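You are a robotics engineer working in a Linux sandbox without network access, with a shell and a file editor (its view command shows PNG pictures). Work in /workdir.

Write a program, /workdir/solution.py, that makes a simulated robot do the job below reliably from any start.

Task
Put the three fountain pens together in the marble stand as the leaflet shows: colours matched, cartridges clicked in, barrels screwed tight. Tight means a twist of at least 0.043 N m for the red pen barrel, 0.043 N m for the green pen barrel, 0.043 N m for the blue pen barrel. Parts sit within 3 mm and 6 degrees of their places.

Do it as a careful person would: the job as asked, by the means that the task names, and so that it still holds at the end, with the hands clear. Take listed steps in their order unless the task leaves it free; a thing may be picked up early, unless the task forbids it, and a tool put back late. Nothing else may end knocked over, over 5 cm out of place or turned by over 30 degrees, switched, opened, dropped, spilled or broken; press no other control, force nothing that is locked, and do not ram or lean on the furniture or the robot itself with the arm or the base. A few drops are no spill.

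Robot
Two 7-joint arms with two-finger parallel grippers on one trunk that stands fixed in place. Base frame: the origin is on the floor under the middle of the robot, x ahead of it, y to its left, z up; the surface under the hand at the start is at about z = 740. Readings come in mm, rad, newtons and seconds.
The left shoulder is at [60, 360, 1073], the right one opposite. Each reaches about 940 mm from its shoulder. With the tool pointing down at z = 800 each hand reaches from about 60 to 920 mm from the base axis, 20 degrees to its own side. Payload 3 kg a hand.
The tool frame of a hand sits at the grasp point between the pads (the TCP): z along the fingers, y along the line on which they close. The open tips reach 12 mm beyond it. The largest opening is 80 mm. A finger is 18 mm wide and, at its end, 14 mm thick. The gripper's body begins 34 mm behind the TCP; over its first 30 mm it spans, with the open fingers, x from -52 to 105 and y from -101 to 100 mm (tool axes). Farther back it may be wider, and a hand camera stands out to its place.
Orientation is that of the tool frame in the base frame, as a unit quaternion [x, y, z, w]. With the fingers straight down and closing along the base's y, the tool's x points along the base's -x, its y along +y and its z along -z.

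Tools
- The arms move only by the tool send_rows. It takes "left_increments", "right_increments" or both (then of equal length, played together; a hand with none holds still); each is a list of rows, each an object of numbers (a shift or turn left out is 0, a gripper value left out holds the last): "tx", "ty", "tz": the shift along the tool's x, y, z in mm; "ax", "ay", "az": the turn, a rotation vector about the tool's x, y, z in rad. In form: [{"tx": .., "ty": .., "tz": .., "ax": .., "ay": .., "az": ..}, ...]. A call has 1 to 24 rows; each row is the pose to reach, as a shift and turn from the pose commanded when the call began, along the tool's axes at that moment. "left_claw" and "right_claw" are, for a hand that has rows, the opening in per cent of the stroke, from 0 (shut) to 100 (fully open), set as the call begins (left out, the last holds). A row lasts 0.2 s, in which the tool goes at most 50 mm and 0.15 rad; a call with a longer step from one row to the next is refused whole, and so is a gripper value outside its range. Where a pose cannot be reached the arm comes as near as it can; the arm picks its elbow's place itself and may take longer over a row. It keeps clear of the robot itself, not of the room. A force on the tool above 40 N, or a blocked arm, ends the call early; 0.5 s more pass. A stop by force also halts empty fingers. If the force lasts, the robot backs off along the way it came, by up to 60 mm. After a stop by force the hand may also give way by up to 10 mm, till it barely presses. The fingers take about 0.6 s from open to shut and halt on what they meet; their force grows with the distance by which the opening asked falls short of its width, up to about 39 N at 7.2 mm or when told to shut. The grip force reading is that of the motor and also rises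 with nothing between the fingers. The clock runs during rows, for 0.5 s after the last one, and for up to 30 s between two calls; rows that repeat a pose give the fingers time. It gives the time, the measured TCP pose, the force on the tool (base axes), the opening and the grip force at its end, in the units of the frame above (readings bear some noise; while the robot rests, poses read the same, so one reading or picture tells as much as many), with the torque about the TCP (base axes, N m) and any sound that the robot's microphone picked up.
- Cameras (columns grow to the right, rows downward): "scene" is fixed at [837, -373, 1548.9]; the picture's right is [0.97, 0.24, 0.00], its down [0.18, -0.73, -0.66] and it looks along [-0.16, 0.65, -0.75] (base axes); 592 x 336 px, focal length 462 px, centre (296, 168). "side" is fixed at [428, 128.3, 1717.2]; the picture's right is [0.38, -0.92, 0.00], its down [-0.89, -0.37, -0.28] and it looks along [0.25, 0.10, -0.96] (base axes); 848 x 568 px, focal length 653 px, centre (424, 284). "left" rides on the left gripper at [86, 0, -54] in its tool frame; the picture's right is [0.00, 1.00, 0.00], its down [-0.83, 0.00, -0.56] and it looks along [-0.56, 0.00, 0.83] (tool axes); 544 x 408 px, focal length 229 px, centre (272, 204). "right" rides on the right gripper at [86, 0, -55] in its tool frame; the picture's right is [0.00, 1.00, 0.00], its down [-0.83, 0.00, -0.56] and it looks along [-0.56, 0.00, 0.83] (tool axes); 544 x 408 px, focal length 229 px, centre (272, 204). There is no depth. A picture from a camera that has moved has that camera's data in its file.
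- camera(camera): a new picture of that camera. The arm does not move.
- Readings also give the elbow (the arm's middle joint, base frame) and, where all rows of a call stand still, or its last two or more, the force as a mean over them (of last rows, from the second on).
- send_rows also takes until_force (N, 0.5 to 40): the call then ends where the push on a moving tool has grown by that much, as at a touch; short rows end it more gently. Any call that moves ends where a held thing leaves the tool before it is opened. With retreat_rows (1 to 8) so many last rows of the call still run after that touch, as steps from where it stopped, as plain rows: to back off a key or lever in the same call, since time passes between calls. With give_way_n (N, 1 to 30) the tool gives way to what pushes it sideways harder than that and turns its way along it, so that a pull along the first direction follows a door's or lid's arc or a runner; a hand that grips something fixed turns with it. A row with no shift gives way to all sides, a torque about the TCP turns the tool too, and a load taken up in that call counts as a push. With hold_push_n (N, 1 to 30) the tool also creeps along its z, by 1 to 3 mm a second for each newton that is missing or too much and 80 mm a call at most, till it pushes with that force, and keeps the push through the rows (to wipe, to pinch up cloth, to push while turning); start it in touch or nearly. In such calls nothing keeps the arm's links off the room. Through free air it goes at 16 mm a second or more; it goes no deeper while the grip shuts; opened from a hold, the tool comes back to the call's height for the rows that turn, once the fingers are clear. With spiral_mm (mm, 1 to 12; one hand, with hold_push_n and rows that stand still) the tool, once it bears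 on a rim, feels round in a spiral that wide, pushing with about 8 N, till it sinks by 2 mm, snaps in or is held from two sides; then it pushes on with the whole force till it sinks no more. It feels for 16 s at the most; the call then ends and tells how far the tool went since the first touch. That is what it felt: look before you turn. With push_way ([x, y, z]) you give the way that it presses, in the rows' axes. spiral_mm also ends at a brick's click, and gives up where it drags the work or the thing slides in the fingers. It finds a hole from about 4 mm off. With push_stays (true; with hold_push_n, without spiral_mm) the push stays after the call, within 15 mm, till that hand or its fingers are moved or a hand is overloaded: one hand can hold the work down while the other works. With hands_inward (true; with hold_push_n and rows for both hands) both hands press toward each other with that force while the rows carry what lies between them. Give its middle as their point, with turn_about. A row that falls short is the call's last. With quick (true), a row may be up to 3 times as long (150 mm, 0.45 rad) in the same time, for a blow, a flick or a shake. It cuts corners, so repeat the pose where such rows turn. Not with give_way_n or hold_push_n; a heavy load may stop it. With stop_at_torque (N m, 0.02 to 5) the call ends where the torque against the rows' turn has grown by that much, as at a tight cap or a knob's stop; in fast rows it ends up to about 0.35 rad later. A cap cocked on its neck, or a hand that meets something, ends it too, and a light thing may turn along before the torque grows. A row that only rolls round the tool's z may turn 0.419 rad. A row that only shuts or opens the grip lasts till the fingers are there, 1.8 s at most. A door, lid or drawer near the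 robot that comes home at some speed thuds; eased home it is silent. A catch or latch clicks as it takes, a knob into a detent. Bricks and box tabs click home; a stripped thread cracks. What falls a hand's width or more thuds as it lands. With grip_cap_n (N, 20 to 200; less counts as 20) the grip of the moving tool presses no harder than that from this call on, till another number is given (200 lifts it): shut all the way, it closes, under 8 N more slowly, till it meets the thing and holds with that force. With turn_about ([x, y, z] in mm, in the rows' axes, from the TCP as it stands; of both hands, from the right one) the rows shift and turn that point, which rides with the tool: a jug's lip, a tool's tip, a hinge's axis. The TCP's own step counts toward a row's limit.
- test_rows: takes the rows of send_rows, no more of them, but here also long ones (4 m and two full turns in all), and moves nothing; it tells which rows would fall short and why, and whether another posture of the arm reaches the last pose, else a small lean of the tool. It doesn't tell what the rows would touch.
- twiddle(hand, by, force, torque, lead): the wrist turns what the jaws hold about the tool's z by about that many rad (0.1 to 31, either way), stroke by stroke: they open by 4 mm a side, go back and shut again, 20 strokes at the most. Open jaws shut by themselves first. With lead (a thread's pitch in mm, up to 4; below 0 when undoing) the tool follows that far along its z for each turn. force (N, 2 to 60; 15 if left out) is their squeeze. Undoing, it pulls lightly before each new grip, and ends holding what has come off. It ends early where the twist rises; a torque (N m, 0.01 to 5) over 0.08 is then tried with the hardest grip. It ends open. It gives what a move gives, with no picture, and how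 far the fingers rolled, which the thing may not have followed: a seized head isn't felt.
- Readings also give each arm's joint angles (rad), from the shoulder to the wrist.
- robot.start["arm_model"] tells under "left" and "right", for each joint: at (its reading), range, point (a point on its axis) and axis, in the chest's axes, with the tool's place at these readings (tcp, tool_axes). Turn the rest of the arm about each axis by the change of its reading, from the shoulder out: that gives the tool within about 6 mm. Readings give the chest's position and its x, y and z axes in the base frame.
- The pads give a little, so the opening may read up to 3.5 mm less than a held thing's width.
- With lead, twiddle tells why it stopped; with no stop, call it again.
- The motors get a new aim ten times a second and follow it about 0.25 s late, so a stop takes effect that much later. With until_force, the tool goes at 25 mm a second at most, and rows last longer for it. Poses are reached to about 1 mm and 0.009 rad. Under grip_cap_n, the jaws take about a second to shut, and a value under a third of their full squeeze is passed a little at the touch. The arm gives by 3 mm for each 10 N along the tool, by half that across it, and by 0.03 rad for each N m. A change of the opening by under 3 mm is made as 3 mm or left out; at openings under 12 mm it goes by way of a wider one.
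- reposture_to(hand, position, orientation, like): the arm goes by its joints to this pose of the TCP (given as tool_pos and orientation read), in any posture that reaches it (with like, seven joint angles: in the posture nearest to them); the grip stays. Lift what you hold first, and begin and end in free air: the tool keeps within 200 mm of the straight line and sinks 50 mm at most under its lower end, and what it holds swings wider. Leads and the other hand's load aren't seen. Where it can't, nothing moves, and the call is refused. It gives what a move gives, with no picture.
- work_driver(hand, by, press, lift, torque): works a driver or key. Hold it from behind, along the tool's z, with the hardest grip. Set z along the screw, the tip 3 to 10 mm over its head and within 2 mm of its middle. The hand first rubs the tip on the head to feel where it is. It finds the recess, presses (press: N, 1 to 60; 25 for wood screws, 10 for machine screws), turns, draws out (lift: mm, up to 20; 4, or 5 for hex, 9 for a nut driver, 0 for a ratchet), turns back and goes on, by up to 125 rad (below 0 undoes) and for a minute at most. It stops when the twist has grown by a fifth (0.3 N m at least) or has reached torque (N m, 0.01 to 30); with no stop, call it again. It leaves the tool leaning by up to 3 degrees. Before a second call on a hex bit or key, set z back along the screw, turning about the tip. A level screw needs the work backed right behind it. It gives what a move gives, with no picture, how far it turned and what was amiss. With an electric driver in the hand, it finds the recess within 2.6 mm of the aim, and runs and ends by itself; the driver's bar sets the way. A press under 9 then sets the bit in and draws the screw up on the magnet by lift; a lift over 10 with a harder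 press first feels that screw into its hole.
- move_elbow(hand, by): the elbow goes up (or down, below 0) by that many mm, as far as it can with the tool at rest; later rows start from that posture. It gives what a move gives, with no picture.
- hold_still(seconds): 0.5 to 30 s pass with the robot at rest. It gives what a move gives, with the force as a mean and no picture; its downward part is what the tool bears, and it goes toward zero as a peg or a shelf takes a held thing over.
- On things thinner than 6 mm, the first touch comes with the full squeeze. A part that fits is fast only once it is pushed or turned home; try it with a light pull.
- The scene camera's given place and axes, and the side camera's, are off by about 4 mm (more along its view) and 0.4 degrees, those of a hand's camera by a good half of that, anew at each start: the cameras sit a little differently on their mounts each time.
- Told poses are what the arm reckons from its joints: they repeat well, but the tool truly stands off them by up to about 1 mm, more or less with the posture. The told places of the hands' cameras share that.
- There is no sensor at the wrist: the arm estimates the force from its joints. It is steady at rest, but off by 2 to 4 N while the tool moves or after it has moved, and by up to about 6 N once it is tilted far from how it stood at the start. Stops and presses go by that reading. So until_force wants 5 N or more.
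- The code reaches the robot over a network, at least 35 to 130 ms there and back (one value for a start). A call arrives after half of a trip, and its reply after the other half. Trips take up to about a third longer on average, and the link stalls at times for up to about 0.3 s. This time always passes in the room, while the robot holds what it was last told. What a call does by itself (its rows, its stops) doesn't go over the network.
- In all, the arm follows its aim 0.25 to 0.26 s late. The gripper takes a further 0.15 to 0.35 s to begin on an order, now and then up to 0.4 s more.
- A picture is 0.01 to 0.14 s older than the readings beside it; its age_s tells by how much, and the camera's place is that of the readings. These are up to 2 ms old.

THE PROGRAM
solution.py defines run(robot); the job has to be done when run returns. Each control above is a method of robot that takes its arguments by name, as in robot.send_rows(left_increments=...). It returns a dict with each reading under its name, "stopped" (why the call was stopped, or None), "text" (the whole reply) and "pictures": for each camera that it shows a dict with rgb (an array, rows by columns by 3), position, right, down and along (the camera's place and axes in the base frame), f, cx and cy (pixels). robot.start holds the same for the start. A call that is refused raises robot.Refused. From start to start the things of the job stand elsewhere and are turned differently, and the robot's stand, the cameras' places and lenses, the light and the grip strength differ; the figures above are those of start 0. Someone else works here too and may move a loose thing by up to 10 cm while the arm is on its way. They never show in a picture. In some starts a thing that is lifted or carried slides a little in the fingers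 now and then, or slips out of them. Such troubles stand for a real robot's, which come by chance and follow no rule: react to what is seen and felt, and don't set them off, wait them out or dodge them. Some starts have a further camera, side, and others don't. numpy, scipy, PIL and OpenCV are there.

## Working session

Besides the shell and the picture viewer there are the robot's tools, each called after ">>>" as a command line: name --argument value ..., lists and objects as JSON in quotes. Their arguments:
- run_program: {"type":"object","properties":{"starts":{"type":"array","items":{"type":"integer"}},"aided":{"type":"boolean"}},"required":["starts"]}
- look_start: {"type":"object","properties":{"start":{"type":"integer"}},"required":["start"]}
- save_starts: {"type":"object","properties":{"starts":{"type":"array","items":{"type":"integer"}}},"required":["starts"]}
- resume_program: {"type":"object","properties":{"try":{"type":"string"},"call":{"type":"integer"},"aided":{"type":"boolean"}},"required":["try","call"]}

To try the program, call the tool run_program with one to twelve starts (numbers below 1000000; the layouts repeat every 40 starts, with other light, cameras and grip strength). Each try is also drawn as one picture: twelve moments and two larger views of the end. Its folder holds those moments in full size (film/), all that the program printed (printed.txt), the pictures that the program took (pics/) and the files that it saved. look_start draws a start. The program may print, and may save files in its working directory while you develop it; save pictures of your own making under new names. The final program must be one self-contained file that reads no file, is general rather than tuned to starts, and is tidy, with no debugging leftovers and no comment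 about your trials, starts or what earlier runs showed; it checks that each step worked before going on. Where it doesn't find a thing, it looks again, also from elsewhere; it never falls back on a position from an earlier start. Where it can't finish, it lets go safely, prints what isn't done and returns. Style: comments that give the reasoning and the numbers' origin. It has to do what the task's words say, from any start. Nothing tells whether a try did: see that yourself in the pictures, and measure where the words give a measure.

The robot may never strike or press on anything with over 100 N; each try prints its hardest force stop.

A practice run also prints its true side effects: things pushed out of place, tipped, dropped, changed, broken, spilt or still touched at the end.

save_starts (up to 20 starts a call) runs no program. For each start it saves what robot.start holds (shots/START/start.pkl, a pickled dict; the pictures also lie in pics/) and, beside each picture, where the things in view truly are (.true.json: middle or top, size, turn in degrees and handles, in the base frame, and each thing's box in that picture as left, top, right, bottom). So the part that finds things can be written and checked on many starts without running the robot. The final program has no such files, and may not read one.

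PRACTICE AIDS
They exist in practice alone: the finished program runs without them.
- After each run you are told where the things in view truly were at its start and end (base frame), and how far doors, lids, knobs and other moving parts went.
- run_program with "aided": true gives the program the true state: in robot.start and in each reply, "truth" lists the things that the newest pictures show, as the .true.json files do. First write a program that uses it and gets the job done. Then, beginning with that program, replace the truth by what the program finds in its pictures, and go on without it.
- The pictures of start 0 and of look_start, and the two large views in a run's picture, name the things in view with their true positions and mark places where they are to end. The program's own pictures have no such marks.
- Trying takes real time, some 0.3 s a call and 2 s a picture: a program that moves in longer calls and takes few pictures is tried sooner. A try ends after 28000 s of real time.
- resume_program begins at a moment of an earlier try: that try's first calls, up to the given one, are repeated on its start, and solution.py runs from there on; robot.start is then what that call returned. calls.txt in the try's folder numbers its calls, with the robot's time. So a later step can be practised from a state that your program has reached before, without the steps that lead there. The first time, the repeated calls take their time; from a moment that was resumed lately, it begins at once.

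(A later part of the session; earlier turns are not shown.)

>>> run_program --starts '[1007,1009,1023,1035,1015,1016,1017,1018,1019,1020,1021,1022]' --aided false

```text
start 1007: the program ran to its end; ended at 1134 s after 614 calls; force stops 0; side effects: none; picture: runs/033_start1007/film.png
truly, at the start (base frame, mm): marble pen stand middle [846.0, -211.0, 771.0], turned 53.0 degrees; red nib section middle [783.0, -52.0, 761.0], turned -138.0 degrees; green nib section middle [857.0, 15.0, 761.0], turned -138.0 degrees; blue nib section middle [820.0, -19.0, 761.0], turned -138.0 degrees; red ink cartridge middle [640.0, -188.0, 775.0], turned 114.0 degrees; red pen barrel middle [615.0, -255.0, 805.0], turned 114.0 degrees; green ink cartridge middle [594.0, -209.0, 775.0], turned 114.0 degrees; green pen barrel middle [706.0, -213.0, 805.0], turned 114.0 degrees; blue ink cartridge middle [685.0, -168.0, 775.0], turned 114.0 degrees; blue pen barrel middle [660.0, -234.0, 805.0], turned 114.0 degrees; shop door middle [687.0, 546.0, 999.0], turned to 0.0 degrees (shut 0.0, open 100.0); dispenser cheek middle [527.0, -421.0, 766.0], turned -142.0 degrees; dispenser cheek middle [594.0, -403.0, 766.0], turned -128.0 degrees; spindle knob middle [460.0, -488.0, 756.0], turned 135.0 degrees; tape spindle middle [389.0, -559.0, 809.0], turned 135.0 degrees; tape rail middle [636.0, -495.0, 752.0], turned -140.0 degrees
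truly, at the end (base frame, mm): marble pen stand middle [846.0, -211.0, 771.0], turned 53.0 degrees; red nib section middle [805.0, -266.0, 797.0], turned 48.0 degrees; green nib section middle [846.0, -212.0, 797.0], turned -22.0 degrees; blue nib section middle [888.0, -158.0, 797.0], turned -119.0 degrees; red ink cartridge middle [805.0, -266.0, 846.0], turned -48.0 degrees; red pen barrel middle [805.0, -266.0, 860.0], turned -101.0 degrees; green pen barrel middle [846.0, -212.0, 860.0], turned -12.0 degrees; blue ink cartridge middle [888.0, -158.0, 846.0], turned -157.0 degrees; blue pen barrel middle [888.0, -158.0, 860.0], turned -84.0 degrees; dispenser cheek middle [527.0, -421.0, 766.0], turned -142.0 degrees; shop door middle [687.0, 546.0, 999.0], turned to 0.0 degrees (shut 0.0, open 100.0); dispenser cheek middle [594.0, -403.0, 766.0], turned -128.0 degrees; spindle knob middle [460.0, -488.0, 756.0], turned 135.0 degrees; tape spindle middle [389.0, -559.0, 809.0], turned 135.0 degrees; peg block middle [650.0, -211.0, 759.0], turned -156.0 degrees; tape rail middle [636.0, -495.0, 752.0], turned -140.0 degrees
truly, parts that move: shop door turns from 0 (shut) to 100 (open) degrees: 0 at the start, 0 to 0 on the way, 0 at the end; shop door lever turns from 0 (shut) to 40 (open) degrees: -0 at the start, -0 to -0 on the way, -0 at the end
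1134 all three pens are put together
end t=1134 calls=614 pics=66 real=1620 cpu=59

start 1009: the program ran to its end; ended at 1096 s after 586 calls; force stops 0; side effects: none; picture: runs/033_start1009/film.png
truly, at the start (base frame, mm): marble pen stand middle [911.0, -183.0, 771.0], turned -178.0 degrees; red nib section middle [695.0, -104.0, 761.0], turned -139.0 degrees; green nib section middle [770.0, -38.0, 761.0], turned -139.0 degrees; blue nib section middle [732.0, -71.0, 761.0], turned -139.0 degrees; red ink cartridge middle [570.0, -259.0, 775.0], turned 135.0 degrees; red pen barrel middle [569.0, -330.0, 805.0], turned 135.0 degrees; green ink cartridge middle [534.0, -294.0, 775.0], turned 135.0 degrees; green pen barrel middle [641.0, -259.0, 805.0], turned 135.0 degrees; blue ink cartridge middle [606.0, -224.0, 775.0], turned 135.0 degrees; blue pen barrel middle [605.0, -295.0, 805.0], turned 135.0 degrees; dispenser cheek middle [456.0, -491.0, 766.0], turned -142.0 degrees; dispenser cheek middle [523.0, -474.0, 766.0], turned -128.0 degrees; spindle knob middle [389.0, -559.0, 756.0], turned 135.0 degrees; pen rest middle [738.0, -78.0, 749.0], turned -139.0 degrees; tape spindle middle [318.0, -629.0, 809.0], turned 135.0 degrees; peg block middle [588.0, -277.0, 759.0], turned -135.0 degrees
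truly, at the end (base frame, mm): marble pen stand middle [796.0, -205.0, 771.0], turned -175.0 degrees; red nib section middle [864.0, -199.0, 797.0], turned 176.0 degrees; green nib section middle [796.0, -205.0, 797.0], turned 112.0 degrees; blue nib section middle [728.0, -211.0, 797.0], turned 132.0 degrees; red ink cartridge middle [864.0, -199.0, 846.0], turned 63.0 degrees; red pen barrel middle [864.0, -199.0, 860.0], turned 47.0 degrees; green ink cartridge middle [796.0, -205.0, 846.0], turned -11.0 degrees; green pen barrel middle [796.0, -205.0, 860.0], turned -177.0 degrees; blue ink cartridge middle [728.0, -211.0, 846.0], turned 48.0 degrees; blue pen barrel middle [728.0, -211.0, 860.0], turned 3.0 degrees; shop door middle [617.0, 475.0, 999.0], turned to 0.0 degrees (shut 0.0, open 100.0); peg block middle [588.0, -277.0, 759.0], turned -135.0 degrees; dispenser cheek middle [523.0, -474.0, 766.0], turned -128.0 degrees; dispenser cheek middle [456.0, -491.0, 766.0], turned -142.0 degrees; spindle knob middle [389.0, -559.0, 756.0], turned 135.0 degrees; shop door lever middle [821.0, 271.0, 1021.0], turned to -0.0 degrees (shut 0.0, open 40.0)
truly, parts that move: shop door turns from 0 (shut) to 100 (open) degrees: 0 at the start, 0 to 0 on the way, 0 at the end; shop door lever turns from 0 (shut) to 40 (open) degrees: -0 at the start, -0 to -0 on the way, -0 at the end
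1096 all three pens are put together
end t=1096 calls=586 pics=81 real=1610 cpu=73

start 1023: the program ran to its end; ended at 887 s after 482 calls; force stops 0; side effects: none; picture: runs/033_start1023/film.png
truly, at the start (base frame, mm): marble pen stand middle [670.0, -447.0, 771.0], turned 60.0 degrees; red nib section middle [740.0, -177.0, 761.0], turned -103.0 degrees; green nib section middle [763.0, -80.0, 761.0], turned -103.0 degrees; blue nib section middle [751.0, -129.0, 761.0], turned -103.0 degrees; red ink cartridge middle [537.0, -253.0, 775.0], turned 138.0 degrees; red pen barrel middle [541.0, -323.0, 805.0], turned 138.0 degrees; green ink cartridge middle [503.0, -290.0, 775.0], turned 138.0 degrees; green pen barrel middle [607.0, -249.0, 805.0], turned 138.0 degrees; blue ink cartridge middle [570.0, -215.0, 775.0], turned 138.0 degrees; blue pen barrel middle [574.0, -286.0, 805.0], turned 138.0 degrees; shop door lever middle [750.0, 200.0, 1021.0], turned to -0.0 degrees (shut 0.0, open 40.0); pen rest middle [760.0, -131.0, 749.0], turned -103.0 degrees; dispenser cheek middle [385.0, -562.0, 766.0], turned -142.0 degrees; dispenser cheek middle [453.0, -544.0, 766.0], turned -128.0 degrees; peg block middle [555.0, -269.0, 759.0], turned -132.0 degrees; spindle knob middle [318.0, -629.0, 756.0], turned 135.0 degrees
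truly, at the end (base frame, mm): marble pen stand middle [670.0, -446.0, 771.0], turned 60.0 degrees; red nib section middle [635.0, -505.0, 797.0], turned 13.0 degrees; green nib section middle [669.0, -446.0, 797.0], turned 110.0 degrees; blue nib section middle [704.0, -388.0, 797.0], turned 121.0 degrees; red ink cartridge middle [635.0, -505.0, 846.0], turned -82.0 degrees; red pen barrel middle [635.0, -505.0, 860.0], turned -70.0 degrees; green ink cartridge middle [669.0, -446.0, 846.0], turned -12.0 degrees; green pen barrel middle [669.0, -446.0, 860.0], turned -11.0 degrees; blue ink cartridge middle [704.0, -388.0, 846.0], turned 50.0 degrees; blue pen barrel middle [704.0, -388.0, 860.0], turned -9.0 degrees; shop door middle [546.0, 404.0, 999.0], turned to 0.0 degrees (shut 0.0, open 100.0); peg block middle [555.0, -270.0, 759.0], turned -132.0 degrees; shop door lever middle [750.0, 200.0, 1021.0], turned to -0.0 degrees (shut 0.0, open 40.0); dispenser cheek middle [453.0, -544.0, 766.0], turned -128.0 degrees; dispenser cheek middle [385.0, -562.0, 766.0], turned -142.0 degrees
truly, parts that move: shop door lever turns from 0 (shut) to 40 (open) degrees: -0 at the start, -0 to -0 on the way, -0 at the end; shop door turns from 0 (shut) to 100 (open) degrees: 0 at the start, 0 to 0 on the way, 0 at the end
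887 all three pens are put together
end t=887 calls=482 pics=63 real=1355 cpu=59

start 1035: the program ran to its end; ended at 982 s after 497 calls; force stops 0; side effects: none; picture: runs/033_start1035/film.png
truly, at the start (base frame, mm): marble pen stand middle [806.0, -313.0, 771.0], turned -107.0 degrees; red nib section middle [696.0, -153.0, 761.0], turned -134.0 degrees; green nib section middle [765.0, -80.0, 761.0], turned -134.0 degrees; blue nib section middle [730.0, -116.0, 761.0], turned -134.0 degrees; red ink cartridge middle [588.0, -277.0, 775.0], turned 120.0 degrees; red pen barrel middle [570.0, -345.0, 805.0], turned 120.0 degrees; green ink cartridge middle [545.0, -302.0, 775.0], turned 120.0 degrees; green pen barrel middle [656.0, -295.0, 805.0], turned 120.0 degrees; blue ink cartridge middle [631.0, -251.0, 775.0], turned 120.0 degrees; blue pen barrel middle [613.0, -320.0, 805.0], turned 120.0 degrees; shop door lever middle [750.0, 200.0, 1021.0], turned to -0.0 degrees (shut 0.0, open 40.0); dispenser cheek middle [453.0, -544.0, 766.0], turned -128.0 degrees; dispenser cheek middle [385.0, -562.0, 766.0], turned -142.0 degrees; tape rail middle [495.0, -636.0, 752.0], turned -140.0 degrees; spindle knob middle [318.0, -629.0, 756.0], turned 135.0 degrees; pen rest middle [737.0, -123.0, 749.0], turned -134.0 degrees
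truly, at the end (base frame, mm): marble pen stand middle [806.0, -313.0, 771.0], turned -107.0 degrees; red nib section middle [826.0, -248.0, 797.0], turned 128.0 degrees; green nib section middle [806.0, -313.0, 797.0], turned 108.0 degrees; blue nib section middle [786.0, -378.0, 797.0], turned 82.0 degrees; red ink cartridge middle [826.0, -248.0, 846.0], turned 45.0 degrees; red pen barrel middle [826.0, -248.0, 860.0], turned -17.0 degrees; green ink cartridge middle [806.0, -313.0, 846.0], turned 34.0 degrees; green pen barrel middle [806.0, -313.0, 860.0], turned -26.0 degrees; blue ink cartridge middle [786.0, -378.0, 846.0], turned -17.0 degrees; blue pen barrel middle [786.0, -378.0, 860.0], turned -63.0 degrees; shop door middle [546.0, 404.0, 999.0], turned to 0.0 degrees (shut 0.0, open 100.0); shop door lever middle [750.0, 200.0, 1021.0], turned to -0.0 degrees (shut 0.0, open 40.0); peg block middle [600.0, -298.0, 759.0], turned -150.0 degrees; dispenser cheek middle [453.0, -544.0, 766.0], turned -128.0 degrees; dispenser cheek middle [385.0, -562.0, 766.0], turned -142.0 degrees
truly, parts that move: shop door lever turns from 0 (shut) to 40 (open) degrees: -0 at the start, -0 to -0 on the way, -0 at the end; shop door turns from 0 (shut) to 100 (open) degrees: 0 at the start, 0 to 0 on the way, 0 at the end
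982 all three pens are put together
end t=982 calls=497 pics=63 real=1517 cpu=58

start 1015: the program ran to its end; ended at 918 s after 484 calls; force stops 0; side effects: none; picture: runs/033_start1015/film.png
truly, at the start (base frame, mm): marble pen stand middle [753.0, 373.0, 771.0], turned -78.0 degrees; red nib section middle [597.0, 386.0, 761.0], turned -89.0 degrees; green nib section middle [594.0, 486.0, 761.0], turned -89.0 degrees; blue nib section middle [596.0, 436.0, 761.0], turned -89.0 degrees; red ink cartridge middle [708.0, 114.0, 775.0], turned 148.0 degrees; red pen barrel middle [724.0, 45.0, 805.0], turned 148.0 degrees; green ink cartridge middle [682.0, 72.0, 775.0], turned 148.0 degrees; green pen barrel middle [777.0, 130.0, 805.0], turned 148.0 degrees; blue ink cartridge middle [735.0, 156.0, 775.0], turned 148.0 degrees; blue pen barrel middle [751.0, 87.0, 805.0], turned 148.0 degrees; dispenser cheek middle [670.0, -125.0, 766.0], turned -97.0 degrees; dispenser cheek middle [705.0, -65.0, 766.0], turned -83.0 degrees; shop door lever middle [389.0, 672.0, 1021.0], turned to -0.0 degrees (shut 0.0, open 40.0); spindle knob middle [670.0, -220.0, 756.0], turned 180.0 degrees; pen rest middle [605.0, 436.0, 749.0], turned -89.0 degrees; peg block middle [729.0, 101.0, 759.0], turned -122.0 degrees
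truly, at the end (base frame, mm): marble pen stand middle [753.0, 373.0, 771.0], turned -78.0 degrees; red nib section middle [738.0, 439.0, 797.0], turned 166.0 degrees; green nib section middle [752.0, 373.0, 797.0], turned 99.0 degrees; blue nib section middle [766.0, 307.0, 797.0], turned 120.0 degrees; red ink cartridge middle [738.0, 439.0, 846.0], turned 56.0 degrees; red pen barrel middle [738.0, 439.0, 860.0], turned 94.0 degrees; green ink cartridge middle [752.0, 373.0, 846.0], turned -11.0 degrees; green pen barrel middle [752.0, 373.0, 860.0], turned 9.0 degrees; blue ink cartridge middle [766.0, 307.0, 846.0], turned 80.0 degrees; blue pen barrel middle [766.0, 307.0, 860.0], turned 80.0 degrees; shop door lever middle [389.0, 672.0, 1021.0], turned to -0.0 degrees (shut 0.0, open 40.0); pen rest middle [605.0, 435.0, 749.0], turned -89.0 degrees; tape spindle middle [670.0, -320.0, 809.0], turned 180.0 degrees; spindle knob middle [670.0, -220.0, 756.0], turned 180.0 degrees; dispenser cheek middle [670.0, -125.0, 766.0], turned -97.0 degrees
truly, parts that move: shop door lever turns from 0 (shut) to 40 (open) degrees: -0 at the start, -0 to -0 on the way, -0 at the end
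918 all three pens are put together
end t=918 calls=484 pics=63 real=1374 cpu=68

start 1016: the program ran to its end; ended at 809 s after 452 calls; force stops 0; side effects: none; picture: runs/033_start1016/film.png
truly, at the start (base frame, mm): marble pen stand middle [765.0, 137.0, 771.0], turned -116.0 degrees; red nib section middle [699.0, 295.0, 761.0], turned -58.0 degrees; green nib section middle [646.0, 380.0, 761.0], turned -58.0 degrees; blue nib section middle [672.0, 337.0, 761.0], turned -58.0 degrees; red ink cartridge middle [576.0, -3.0, 775.0], turned 169.0 degrees; red pen barrel middle [615.0, -61.0, 805.0], turned 169.0 degrees; green ink cartridge middle [566.0, -52.0, 775.0], turned 169.0 degrees; green pen barrel middle [634.0, 37.0, 805.0], turned 169.0 degrees; blue ink cartridge middle [585.0, 46.0, 775.0], turned 169.0 degrees; blue pen barrel middle [625.0, -12.0, 805.0], turned 169.0 degrees; shop door lever middle [389.0, 572.0, 1021.0], turned to -0.0 degrees (shut 0.0, open 40.0); dispenser cheek middle [670.0, -225.0, 766.0], turned -97.0 degrees; dispenser cheek middle [705.0, -165.0, 766.0], turned -83.0 degrees; peg block middle [600.0, -8.0, 759.0], turned -101.0 degrees; pen rest middle [680.0, 342.0, 749.0], turned -58.0 degrees; spindle knob middle [670.0, -320.0, 756.0], turned 180.0 degrees
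truly, at the end (base frame, mm): marble pen stand middle [765.0, 138.0, 771.0], turned -116.0 degrees; red nib section middle [795.0, 198.0, 797.0], turned 138.0 degrees; green nib section middle [580.0, 214.0, 748.0], turned 15.0 degrees; blue nib section middle [735.0, 76.0, 797.0], turned 124.0 degrees; red ink cartridge middle [795.0, 198.0, 846.0], turned 53.0 degrees; red pen barrel middle [795.0, 198.0, 860.0], turned 125.0 degrees; green ink cartridge middle [566.0, -52.0, 775.0], turned 169.0 degrees; green pen barrel middle [634.0, 37.0, 805.0], turned 169.0 degrees; blue ink cartridge middle [735.0, 76.0, 846.0], turned 70.0 degrees; blue pen barrel middle [735.0, 76.0, 860.0], turned -72.0 degrees; shop door lever middle [389.0, 572.0, 1021.0], turned to -0.0 degrees (shut 0.0, open 40.0); tape spindle middle [670.0, -420.0, 809.0], turned 180.0 degrees; spindle knob middle [670.0, -320.0, 756.0], turned 180.0 degrees; dispenser cheek middle [670.0, -225.0, 766.0], turned -97.0 degrees; pen rest middle [680.0, 343.0, 749.0], turned -58.0 degrees; dispenser cheek middle [705.0, -165.0, 766.0], turned -83.0 degrees
truly, parts that move: shop door lever turns from 0 (shut) to 40 (open) degrees: -0 at the start, -0 to -0 on the way, -0 at the end
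121 there is no room for a second hand on the green section
134 there is no room for a second hand on the green section
151 there is no room for a second hand on the green section
167 there is no room for a second hand on the green section
184 there is no room for a second hand on the green section
200 there is no room for a second hand on the green section
217 there is no room for a second hand on the green section
234 there is no room for a second hand on the green section
250 there is no room for a second hand on the green section
267 there is no room for a second hand on the green section
809 not done: green section, green cartridge, green barrel
end t=809 calls=452 pics=76 real=1253 cpu=112

start 1017: the program ran to its end; ended at 909 s after 475 calls; force stops 0; side effects: none; picture: runs/033_start1017/film.png
truly, at the start (base frame, mm): marble pen stand middle [700.0, 139.0, 771.0], turned 4.0 degrees; red nib section middle [711.0, 334.0, 761.0], turned -118.0 degrees; green nib section middle [757.0, 422.0, 761.0], turned -118.0 degrees; blue nib section middle [734.0, 378.0, 761.0], turned -118.0 degrees; red ink cartridge middle [681.0, -5.0, 775.0], turned 160.0 degrees; red pen barrel middle [711.0, -69.0, 805.0], turned 160.0 degrees; green ink cartridge middle [664.0, -52.0, 775.0], turned 160.0 degrees; green pen barrel middle [745.0, 24.0, 805.0], turned 160.0 degrees; blue ink cartridge middle [698.0, 42.0, 775.0], turned 160.0 degrees; blue pen barrel middle [728.0, -22.0, 805.0], turned 160.0 degrees; shop door lever middle [389.0, 572.0, 1021.0], turned to -0.0 degrees (shut 0.0, open 40.0); pen rest middle [742.0, 374.0, 749.0], turned -118.0 degrees; dispenser cheek middle [670.0, -225.0, 766.0], turned -97.0 degrees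; dispenser cheek middle [705.0, -165.0, 766.0], turned -83.0 degrees; spindle knob middle [670.0, -320.0, 756.0], turned 180.0 degrees; tape spindle middle [670.0, -420.0, 809.0], turned 180.0 degrees
truly, at the end (base frame, mm): marble pen stand middle [700.0, 139.0, 771.0], turned 4.0 degrees; red nib section middle [632.0, 134.0, 797.0], turned 112.0 degrees; green nib section middle [700.0, 139.0, 797.0], turned 99.0 degrees; blue nib section middle [767.0, 144.0, 797.0], turned 127.0 degrees; red ink cartridge middle [632.0, 134.0, 846.0], turned 33.0 degrees; red pen barrel middle [632.0, 134.0, 860.0], turned 47.0 degrees; green ink cartridge middle [700.0, 139.0, 846.0], turned 14.0 degrees; green pen barrel middle [700.0, 139.0, 860.0], turned 47.0 degrees; blue ink cartridge middle [767.0, 144.0, 846.0], turned 49.0 degrees; blue pen barrel middle [767.0, 144.0, 860.0], turned 78.0 degrees; shop door lever middle [389.0, 572.0, 1021.0], turned to -0.0 degrees (shut 0.0, open 40.0); tape spindle middle [670.0, -420.0, 809.0], turned 180.0 degrees; spindle knob middle [670.0, -320.0, 756.0], turned 180.0 degrees; dispenser cheek middle [670.0, -225.0, 766.0], turned -97.0 degrees; dispenser cheek middle [705.0, -165.0, 766.0], turned -83.0 degrees
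truly, parts that move: shop door lever turns from 0 (shut) to 40 (open) degrees: -0 at the start, -0 to -0 on the way, -0 at the end
909 all three pens are put together
end t=909 calls=475 pics=63 real=1475 cpu=75

start 1018: the program ran to its end; ended at 1055 s after 520 calls; force stops 0; side effects: none; picture: runs/033_start1018/film.png
truly, at the start (base frame, mm): marble pen stand middle [791.0, 112.0, 771.0], turned 73.0 degrees; red nib section middle [767.0, 351.0, 761.0], turned -60.0 degrees; green nib section middle [717.0, 437.0, 761.0], turned -60.0 degrees; blue nib section middle [742.0, 394.0, 761.0], turned -60.0 degrees; red ink cartridge middle [588.0, 100.0, 775.0], turned 154.0 degrees; red pen barrel middle [611.0, 33.0, 805.0], turned 154.0 degrees; green ink cartridge middle [566.0, 55.0, 775.0], turned 154.0 degrees; green pen barrel middle [655.0, 123.0, 805.0], turned 154.0 degrees; blue ink cartridge middle [609.0, 145.0, 775.0], turned 154.0 degrees; blue pen barrel middle [633.0, 78.0, 805.0], turned 154.0 degrees; shop door lever middle [389.0, 572.0, 1021.0], turned to -0.0 degrees (shut 0.0, open 40.0); peg block middle [610.0, 89.0, 759.0], turned -116.0 degrees; pen rest middle [749.0, 399.0, 749.0], turned -60.0 degrees; dispenser cheek middle [705.0, -165.0, 766.0], turned -83.0 degrees; dispenser cheek middle [670.0, -225.0, 766.0], turned -97.0 degrees; spindle knob middle [670.0, -320.0, 756.0], turned 180.0 degrees
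truly, at the end (base frame, mm): marble pen stand middle [791.0, 112.0, 771.0], turned 73.0 degrees; red nib section middle [770.0, 47.0, 797.0], turned 120.0 degrees; green nib section middle [791.0, 112.0, 797.0], turned 136.0 degrees; blue nib section middle [811.0, 177.0, 797.0], turned 113.0 degrees; red ink cartridge middle [770.0, 47.0, 846.0], turned 41.0 degrees; red pen barrel middle [770.0, 47.0, 860.0], turned -17.0 degrees; green ink cartridge middle [791.0, 112.0, 846.0], turned 3.0 degrees; green pen barrel middle [791.0, 112.0, 860.0], turned 19.0 degrees; blue ink cartridge middle [811.0, 177.0, 846.0], turned 64.0 degrees; blue pen barrel middle [811.0, 177.0, 860.0], turned -11.0 degrees; shop door lever middle [389.0, 572.0, 1021.0], turned to -0.0 degrees (shut 0.0, open 40.0); dispenser cheek middle [670.0, -225.0, 766.0], turned -97.0 degrees; peg block middle [610.0, 89.0, 759.0], turned -116.0 degrees; spindle knob middle [670.0, -320.0, 756.0], turned 180.0 degrees; tape spindle middle [670.0, -420.0, 809.0], turned 180.0 degrees; dispenser cheek middle [705.0, -165.0, 766.0], turned -83.0 degrees
truly, parts that move: shop door lever turns from 0 (shut) to 40 (open) degrees: -0 at the start, -0 to -0 on the way, -0 at the end
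1055 all three pens are put together
end t=1055 calls=520 pics=63 real=1602 cpu=71

start 1019: the program ran to its end; ended at 900 s after 482 calls; force stops 0; side effects: none; picture: runs/033_start1019/film.png
truly, at the start (base frame, mm): marble pen stand middle [744.0, 214.0, 771.0], turned 108.0 degrees; red nib section middle [608.0, 256.0, 761.0], turned -92.0 degrees; green nib section middle [611.0, 356.0, 761.0], turned -92.0 degrees; blue nib section middle [609.0, 306.0, 761.0], turned -92.0 degrees; red ink cartridge middle [683.0, -2.0, 775.0], turned 164.0 degrees; red pen barrel middle [717.0, -64.0, 805.0], turned 164.0 degrees; green ink cartridge middle [669.0, -50.0, 775.0], turned 164.0 degrees; green pen barrel middle [745.0, 32.0, 805.0], turned 164.0 degrees; blue ink cartridge middle [697.0, 46.0, 775.0], turned 164.0 degrees; blue pen barrel middle [731.0, -16.0, 805.0], turned 164.0 degrees; shop door lever middle [389.0, 572.0, 1021.0], turned to -0.0 degrees (shut 0.0, open 40.0); dispenser cheek middle [670.0, -225.0, 766.0], turned -97.0 degrees; dispenser cheek middle [705.0, -165.0, 766.0], turned -83.0 degrees; spindle knob middle [670.0, -320.0, 756.0], turned 180.0 degrees; pen rest middle [618.0, 305.0, 749.0], turned -92.0 degrees; peg block middle [707.0, -9.0, 759.0], turned -106.0 degrees
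truly, at the end (base frame, mm): marble pen stand middle [744.0, 214.0, 771.0], turned 108.0 degrees; red nib section middle [765.0, 150.0, 797.0], turned 132.0 degrees; green nib section middle [744.0, 214.0, 797.0], turned 124.0 degrees; blue nib section middle [723.0, 279.0, 797.0], turned 154.0 degrees; red ink cartridge middle [765.0, 150.0, 846.0], turned 47.0 degrees; red pen barrel middle [765.0, 150.0, 860.0], turned 94.0 degrees; green ink cartridge middle [744.0, 214.0, 846.0], turned 19.0 degrees; green pen barrel middle [744.0, 214.0, 860.0], turned 95.0 degrees; blue ink cartridge middle [723.0, 279.0, 846.0], turned 79.0 degrees; blue pen barrel middle [723.0, 279.0, 860.0], turned 81.0 degrees; shop door lever middle [389.0, 572.0, 1021.0], turned to -0.0 degrees (shut 0.0, open 40.0); tape spindle middle [670.0, -420.0, 809.0], turned 180.0 degrees; pen rest middle [618.0, 304.0, 749.0], turned -92.0 degrees; spindle knob middle [670.0, -320.0, 756.0], turned 180.0 degrees; dispenser cheek middle [670.0, -225.0, 766.0], turned -97.0 degrees; dispenser cheek middle [705.0, -165.0, 766.0], turned -83.0 degrees
truly, parts that move: shop door lever turns from 0 (shut) to 40 (open) degrees: -0 at the start, -0 to -0 on the way, -0 at the end; shop door turns from 0 (shut) to 100 (open) degrees: 0 at the start, 0 to 0 on the way, 0 at the end
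900 all three pens are put together
end t=900 calls=482 pics=63 real=1370 cpu=72

start 1020: the program ran to its end; ended at 1068 s after 557 calls; force stops 0; side effects: none; picture: runs/033_start1020/film.png
truly, at the start (base frame, mm): marble pen stand middle [787.0, 239.0, 771.0], turned -94.0 degrees; red nib section middle [629.0, 392.0, 761.0], turned -73.0 degrees; green nib section middle [600.0, 487.0, 761.0], turned -73.0 degrees; blue nib section middle [615.0, 440.0, 761.0], turned -73.0 degrees; red ink cartridge middle [629.0, 134.0, 775.0], turned 155.0 degrees; red pen barrel middle [653.0, 67.0, 805.0], turned 155.0 degrees; green ink cartridge middle [608.0, 88.0, 775.0], turned 155.0 degrees; green pen barrel middle [695.0, 158.0, 805.0], turned 155.0 degrees; blue ink cartridge middle [649.0, 179.0, 775.0], turned 155.0 degrees; blue pen barrel middle [674.0, 113.0, 805.0], turned 155.0 degrees; shop door lever middle [389.0, 672.0, 1021.0], turned to -0.0 degrees (shut 0.0, open 40.0); dispenser cheek middle [670.0, -125.0, 766.0], turned -97.0 degrees; pen rest middle [623.0, 442.0, 749.0], turned -73.0 degrees; dispenser cheek middle [705.0, -65.0, 766.0], turned -83.0 degrees; spindle knob middle [670.0, -220.0, 756.0], turned -180.0 degrees; peg block middle [651.0, 123.0, 759.0], turned -115.0 degrees
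truly, at the end (base frame, mm): marble pen stand middle [787.0, 239.0, 771.0], turned -94.0 degrees; red nib section middle [791.0, 306.0, 797.0], turned 167.0 degrees; green nib section middle [787.0, 239.0, 797.0], turned 125.0 degrees; blue nib section middle [783.0, 171.0, 797.0], turned 132.0 degrees; red ink cartridge middle [791.0, 306.0, 846.0], turned 56.0 degrees; red pen barrel middle [791.0, 306.0, 860.0], turned 18.0 degrees; green ink cartridge middle [787.0, 239.0, 846.0], turned 26.0 degrees; green pen barrel middle [787.0, 239.0, 860.0], turned 18.0 degrees; blue ink cartridge middle [783.0, 171.0, 846.0], turned 83.0 degrees; blue pen barrel middle [783.0, 171.0, 860.0], turned 3.0 degrees; shop door lever middle [389.0, 672.0, 1021.0], turned to -0.0 degrees (shut 0.0, open 40.0); tape spindle middle [670.0, -320.0, 809.0], turned -180.0 degrees; pen rest middle [623.0, 441.0, 749.0], turned -73.0 degrees; spindle knob middle [670.0, -220.0, 756.0], turned -180.0 degrees; peg block middle [651.0, 123.0, 759.0], turned -115.0 degrees; dispenser cheek middle [670.0, -125.0, 766.0], turned -97.0 degrees
truly, parts that move: shop door lever turns from 0 (shut) to 40 (open) degrees: -0 at the start, -0 to -0 on the way, -0 at the end
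326 the green cartridge came to rest 10 mm above its seat
368 the green cartridge came to rest 10 mm above its seat
447 the red cartridge came to rest 10 mm above its seat
489 the red cartridge came to rest 10 mm above its seat
1068 all three pens are put together
end t=1068 calls=557 pics=83 real=1684 cpu=70

start 1021: the program ran to its end; ended at 914 s after 477 calls; force stops 0; side effects: none; picture: runs/033_start1021/film.png
truly, at the start (base frame, mm): marble pen stand middle [710.0, 194.0, 771.0], turned -14.0 degrees; red nib section middle [708.0, 317.0, 761.0], turned -54.0 degrees; green nib section middle [650.0, 399.0, 761.0], turned -54.0 degrees; blue nib section middle [679.0, 358.0, 761.0], turned -54.0 degrees; red ink cartridge middle [622.0, 35.0, 775.0], turned 159.0 degrees; red pen barrel middle [651.0, -29.0, 805.0], turned 159.0 degrees; green ink cartridge middle [604.0, -12.0, 775.0], turned 159.0 degrees; green pen barrel middle [687.0, 64.0, 805.0], turned 159.0 degrees; blue ink cartridge middle [640.0, 82.0, 775.0], turned 159.0 degrees; blue pen barrel middle [669.0, 18.0, 805.0], turned 159.0 degrees; shop door lever middle [389.0, 622.0, 1021.0], turned to -0.0 degrees (shut 0.0, open 40.0); peg block middle [646.0, 26.0, 759.0], turned -111.0 degrees; dispenser cheek middle [670.0, -175.0, 766.0], turned -97.0 degrees; dispenser cheek middle [705.0, -115.0, 766.0], turned -83.0 degrees; pen rest middle [686.0, 363.0, 749.0], turned -54.0 degrees; spindle knob middle [670.0, -270.0, 756.0], turned 180.0 degrees
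truly, at the end (base frame, mm): marble pen stand middle [710.0, 194.0, 771.0], turned -14.0 degrees; red nib section middle [644.0, 210.0, 797.0], turned 138.0 degrees; green nib section middle [710.0, 194.0, 797.0], turned 159.0 degrees; blue nib section middle [776.0, 178.0, 797.0], turned 117.0 degrees; red ink cartridge middle [644.0, 210.0, 846.0], turned 58.0 degrees; red pen barrel middle [644.0, 210.0, 860.0], turned 72.0 degrees; green ink cartridge middle [710.0, 194.0, 846.0], turned 27.0 degrees; green pen barrel middle [710.0, 194.0, 860.0], turned 48.0 degrees; blue ink cartridge middle [776.0, 178.0, 846.0], turned 68.0 degrees; blue pen barrel middle [776.0, 178.0, 860.0], turned 69.0 degrees; shop door lever middle [389.0, 622.0, 1021.0], turned to -0.0 degrees (shut 0.0, open 40.0); tape spindle middle [670.0, -370.0, 809.0], turned 180.0 degrees; pen rest middle [686.0, 363.0, 749.0], turned -54.0 degrees; dispenser cheek middle [670.0, -175.0, 766.0], turned -97.0 degrees; spindle knob middle [670.0, -270.0, 756.0], turned 180.0 degrees
truly, parts that move: shop door lever turns from 0 (shut) to 40 (open) degrees: -0 at the start, -0 to -0 on the way, -0 at the end
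914 all three pens are put together
end t=914 calls=477 pics=63 real=1509 cpu=75

start 1022: the program ran to its end; ended at 885 s after 480 calls; force stops 0; side effects: none; picture: runs/033_start1022/film.png
truly, at the start (base frame, mm): marble pen stand middle [763.0, 153.0, 771.0], turned 83.0 degrees; red nib section middle [705.0, 307.0, 761.0], turned -86.0 degrees; green nib section middle [697.0, 407.0, 761.0], turned -86.0 degrees; blue nib section middle [701.0, 357.0, 761.0], turned -86.0 degrees; red ink cartridge middle [598.0, 122.0, 775.0], turned 153.0 degrees; red pen barrel middle [620.0, 54.0, 805.0], turned 153.0 degrees; green ink cartridge middle [575.0, 77.0, 775.0], turned 153.0 degrees; green pen barrel middle [665.0, 143.0, 805.0], turned 153.0 degrees; blue ink cartridge middle [621.0, 166.0, 775.0], turned 153.0 degrees; blue pen barrel middle [642.0, 99.0, 805.0], turned 153.0 degrees; shop door lever middle [389.0, 572.0, 1021.0], turned to -0.0 degrees (shut 0.0, open 40.0); dispenser cheek middle [705.0, -165.0, 766.0], turned -83.0 degrees; peg block middle [620.0, 110.0, 759.0], turned -117.0 degrees; dispenser cheek middle [670.0, -225.0, 766.0], turned -97.0 degrees; tape rail middle [800.0, -200.0, 752.0], turned -95.0 degrees; spindle knob middle [670.0, -320.0, 756.0], turned -180.0 degrees
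truly, at the end (base frame, mm): marble pen stand middle [763.0, 153.0, 771.0], turned 83.0 degrees; red nib section middle [754.0, 86.0, 797.0], turned 129.0 degrees; green nib section middle [762.0, 153.0, 797.0], turned 106.0 degrees; blue nib section middle [771.0, 221.0, 797.0], turned 139.0 degrees; red ink cartridge middle [754.0, 86.0, 846.0], turned 55.0 degrees; red pen barrel middle [754.0, 86.0, 860.0], turned 2.0 degrees; green ink cartridge middle [762.0, 153.0, 846.0], turned 5.0 degrees; green pen barrel middle [762.0, 153.0, 860.0], turned -11.0 degrees; blue ink cartridge middle [771.0, 221.0, 846.0], turned 91.0 degrees; blue pen barrel middle [771.0, 221.0, 860.0], turned 18.0 degrees; shop door lever middle [389.0, 572.0, 1021.0], turned to -0.0 degrees (shut 0.0, open 40.0); dispenser cheek middle [670.0, -225.0, 766.0], turned -97.0 degrees; peg block middle [620.0, 110.0, 759.0], turned -117.0 degrees; pen rest middle [710.0, 357.0, 749.0], turned -86.0 degrees; spindle knob middle [670.0, -320.0, 756.0], turned -180.0 degrees; tape spindle middle [670.0, -420.0, 809.0], turned -180.0 degrees
truly, parts that move: shop door lever turns from 0 (shut) to 40 (open) degrees: -0 at the start, -0 to -0 on the way, -0 at the end; shop door turns from 0 (shut) to 100 (open) degrees: 0 at the start, 0 to 0 on the way, 0 at the end
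885 all three pens are put together
end t=885 calls=480 pics=63 real=1348 cpu=61
```

```bash
cd /workdir; rm -rf src_v4; cp -r src src_v4; cp final.py final_v4.py; grep -h "  gap" runs/033_*/log.txt | awk '{if(NR%2){a=$5;b=$7}else{printf "%s>%s (%s>%s); ",a,$5,b,$7}}'; echo; for d in runs/033_*; do echo -n "${d#*start}: "; awk '/ insert /{k=""} /  hold /{k=$5} /spiral|first touch/{if(match($0,/first touch: \[[^]]*\]/)) printf "%s %s; ", substr(k,1,4), substr($0,RSTART+13,RLENGTH-13)}' $d/log.txt; echo; done; grep -n "took\|hand_over\|plan_fetch\|confirm.*green sec" runs/033_start1016/log.txt | sed -n 1,22p | cut -c1-230
```

```text
2.18>-0.13 (1.17>-0.97); 2.91>1.15 (3.64>0.97); 1.90>1.79 (3.12>0.86); 1.86>-0.20 (2.64>-0.40); 3.24>0.82 (2.96>0.67); 2.79>0.68 (2.96>0.96); 2.33>1.88 (3.49>1.83); 2.88>2.02 (1.67>1.37); 2.72>1.35 (4.44>1.80); 2.30>1.38 (1.65>-0.33); 1.69>2.04 (2.67>0.78); 1.86>1.59 (2.91>1.11); 2.13>1.62 (3.25>1.61); 1.87>1.41 (2.43>0.49); 2.00>0.30 (3.20>0.87); 1.88>0.78 (2.83>0.30); 2.70>0.70 (2.87>0.66); 2.66>0.95 (3.32>1.57); 2.92>1.56 (2.08>0.53); 3.33>1.26 (2.07>0.16); 2.98>2.13 (3.10>0.97); 3.17>1.89 (1.41>0.00); 2.09>2.14 (2.64>0.60); 2.00>1.59 (3.53>1.58); 1.24>2.02 (4.66>2.38); 2.41>1.09 (3.87>1.48); 2.09>1.41 (3.79>1.75); 3.34>1.88 (3.62>1.64); 3.07>2.09 (3.38>2.14); 3.97>2.02 (2.59>0.60); 4.12>2.20 (2.68>0.57); 3.79>1.75 (3.09>0.84); 2.45>0.53 (3.01>0.10); 2.92>1.45 (1.83>-0.05); 3.30>1.95 (2.58>0.55); 
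1007: 
1009: barr [1.8, -1.5, -0.6]; 
1015: 
1016: barr [-0.9, 1.8, -0.7]; 
1017: cart [-1.4, -2.1, -10.7]; barr [-0.5, 2.7, -0.6]; 
1018: cart [-2.8, -1.4, -0.7]; 
1019: 
1020: cart [-2.0, -1.5, -0.6]; cart [1.1, 1.8, -0.4]; cart [2.1, 1.1, -10.6]; cart [-0.4, 2.6, -0.4]; cart [-1.9, 0.6, -0.5]; cart [1.7, 0.5, -10.7]; 
1021: barr [-0.9, 2.9, -3.1]; barr [2.2, 1.3, -0.1]; 
1022: cart [3.6, 0.9, -11.0]; 
1023: 
1035: 
29:  24.9 #14   -> plan_fetch [left hand, [ 3.4 -0.  10. ] z[-100.    0.   -0.] x[   0.   -0. -100.]] 1.2s
39:  44.5 #21   took red section@[ 9.9 -0.   3.9]/[-100.    0.   -0.]
41:  46.2 #22 hand_over left hand [[-11.00, 1.57], [-13.00, 1.57], [-15.00, 1.57], [10.00, 1.57]..6]
52:  65.9 #31   took red section@[-11.1  -0.    3.3]/[-100.    0.    0.]
55:  68.0 #33 hand_over right hand [[16.10, 0.00], [18.10, 0.00], [30.00, 0.00], [32.00, 0.00]..7]
64:  79.9 #40   took red section@[-0.2  0.  19.9]/[  -0.   -0. -100.]
87: 102.3 #54   -> plan_fetch [left hand, [ 5.1 -0.   7.7] z[-91.   0.  41.] x[-41.   0. -91.]] 1.4s
92: 110.7 #58   confirm OK green section@[646.2 382.  761.2]/[85. 53.  0.] moved [1.6 0.5 0.2] a 0.90 l 1.00 
95: 116.1 #60   confirm OK green section@[642.8 379.6 762. ]/[85. 52.  0.] moved [-3.4 -2.3  0.8] a 0.60 l 0.88 
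98: 118.9 #62   took green section@[8.9 0.  1.7]/[-92.   0.  40.]
100: 120.7 #63 hand_over left hand [[-11.00, 1.57], [-13.00, 1.57], [-15.00, 1.57], [10.00, 1.57]..6]
124: 134.1 #75 hand_over left hand [[-11.00, 1.57], [-13.00, 1.57], [-15.00, 1.57], [10.00, 1.57]..6]
147: 150.7 #86 hand_over left hand [[-11.00, 1.57], [-13.00, 1.57], [-15.00, 1.57], [10.00, 1.57]..6]
170: 167.2 #97 hand_over left hand [[-11.00, 1.57], [-13.00, 1.57], [-15.00, 1.57], [10.00, 1.57]..6]
193: 184.1 #108 hand_over left hand [[-11.00, 1.57], [-13.00, 1.57], [-15.00, 1.57], [10.00, 1.57]..6]
216: 200.4 #119 hand_over left hand [[-11.00, 1.57], [-13.00, 1.57], [-15.00, 1.57], [10.00, 1.57]..6]
239: 217.0 #130 hand_over left hand [[-11.00, 1.57], [-13.00, 1.57], [-15.00, 1.57], [10.00, 1.57]..6]
262: 233.5 #141 hand_over left hand [[-11.00, 1.57], [-13.00, 1.57], [-15.00, 1.57], [10.00, 1.57]..6]
285: 250.1 #152 hand_over left hand [[-11.00, 1.57], [-13.00, 1.57], [-15.00, 1.57], [10.00, 1.57]..6]
308: 266.7 #163 hand_over left hand [[-11.00, 1.57], [-13.00, 1.57], [-15.00, 1.57], [10.00, 1.57]..6]
337: 297.9 #178   -> plan_fetch [left hand, [ 3.4 -0.  10. ] z[-100.    0.   -0.] x[   0.   -0. -100.]] 1.4s
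347: 313.4 #185   took blue section@[10.2 -0.   3.6]/[-100.   -0.   -0.]
```

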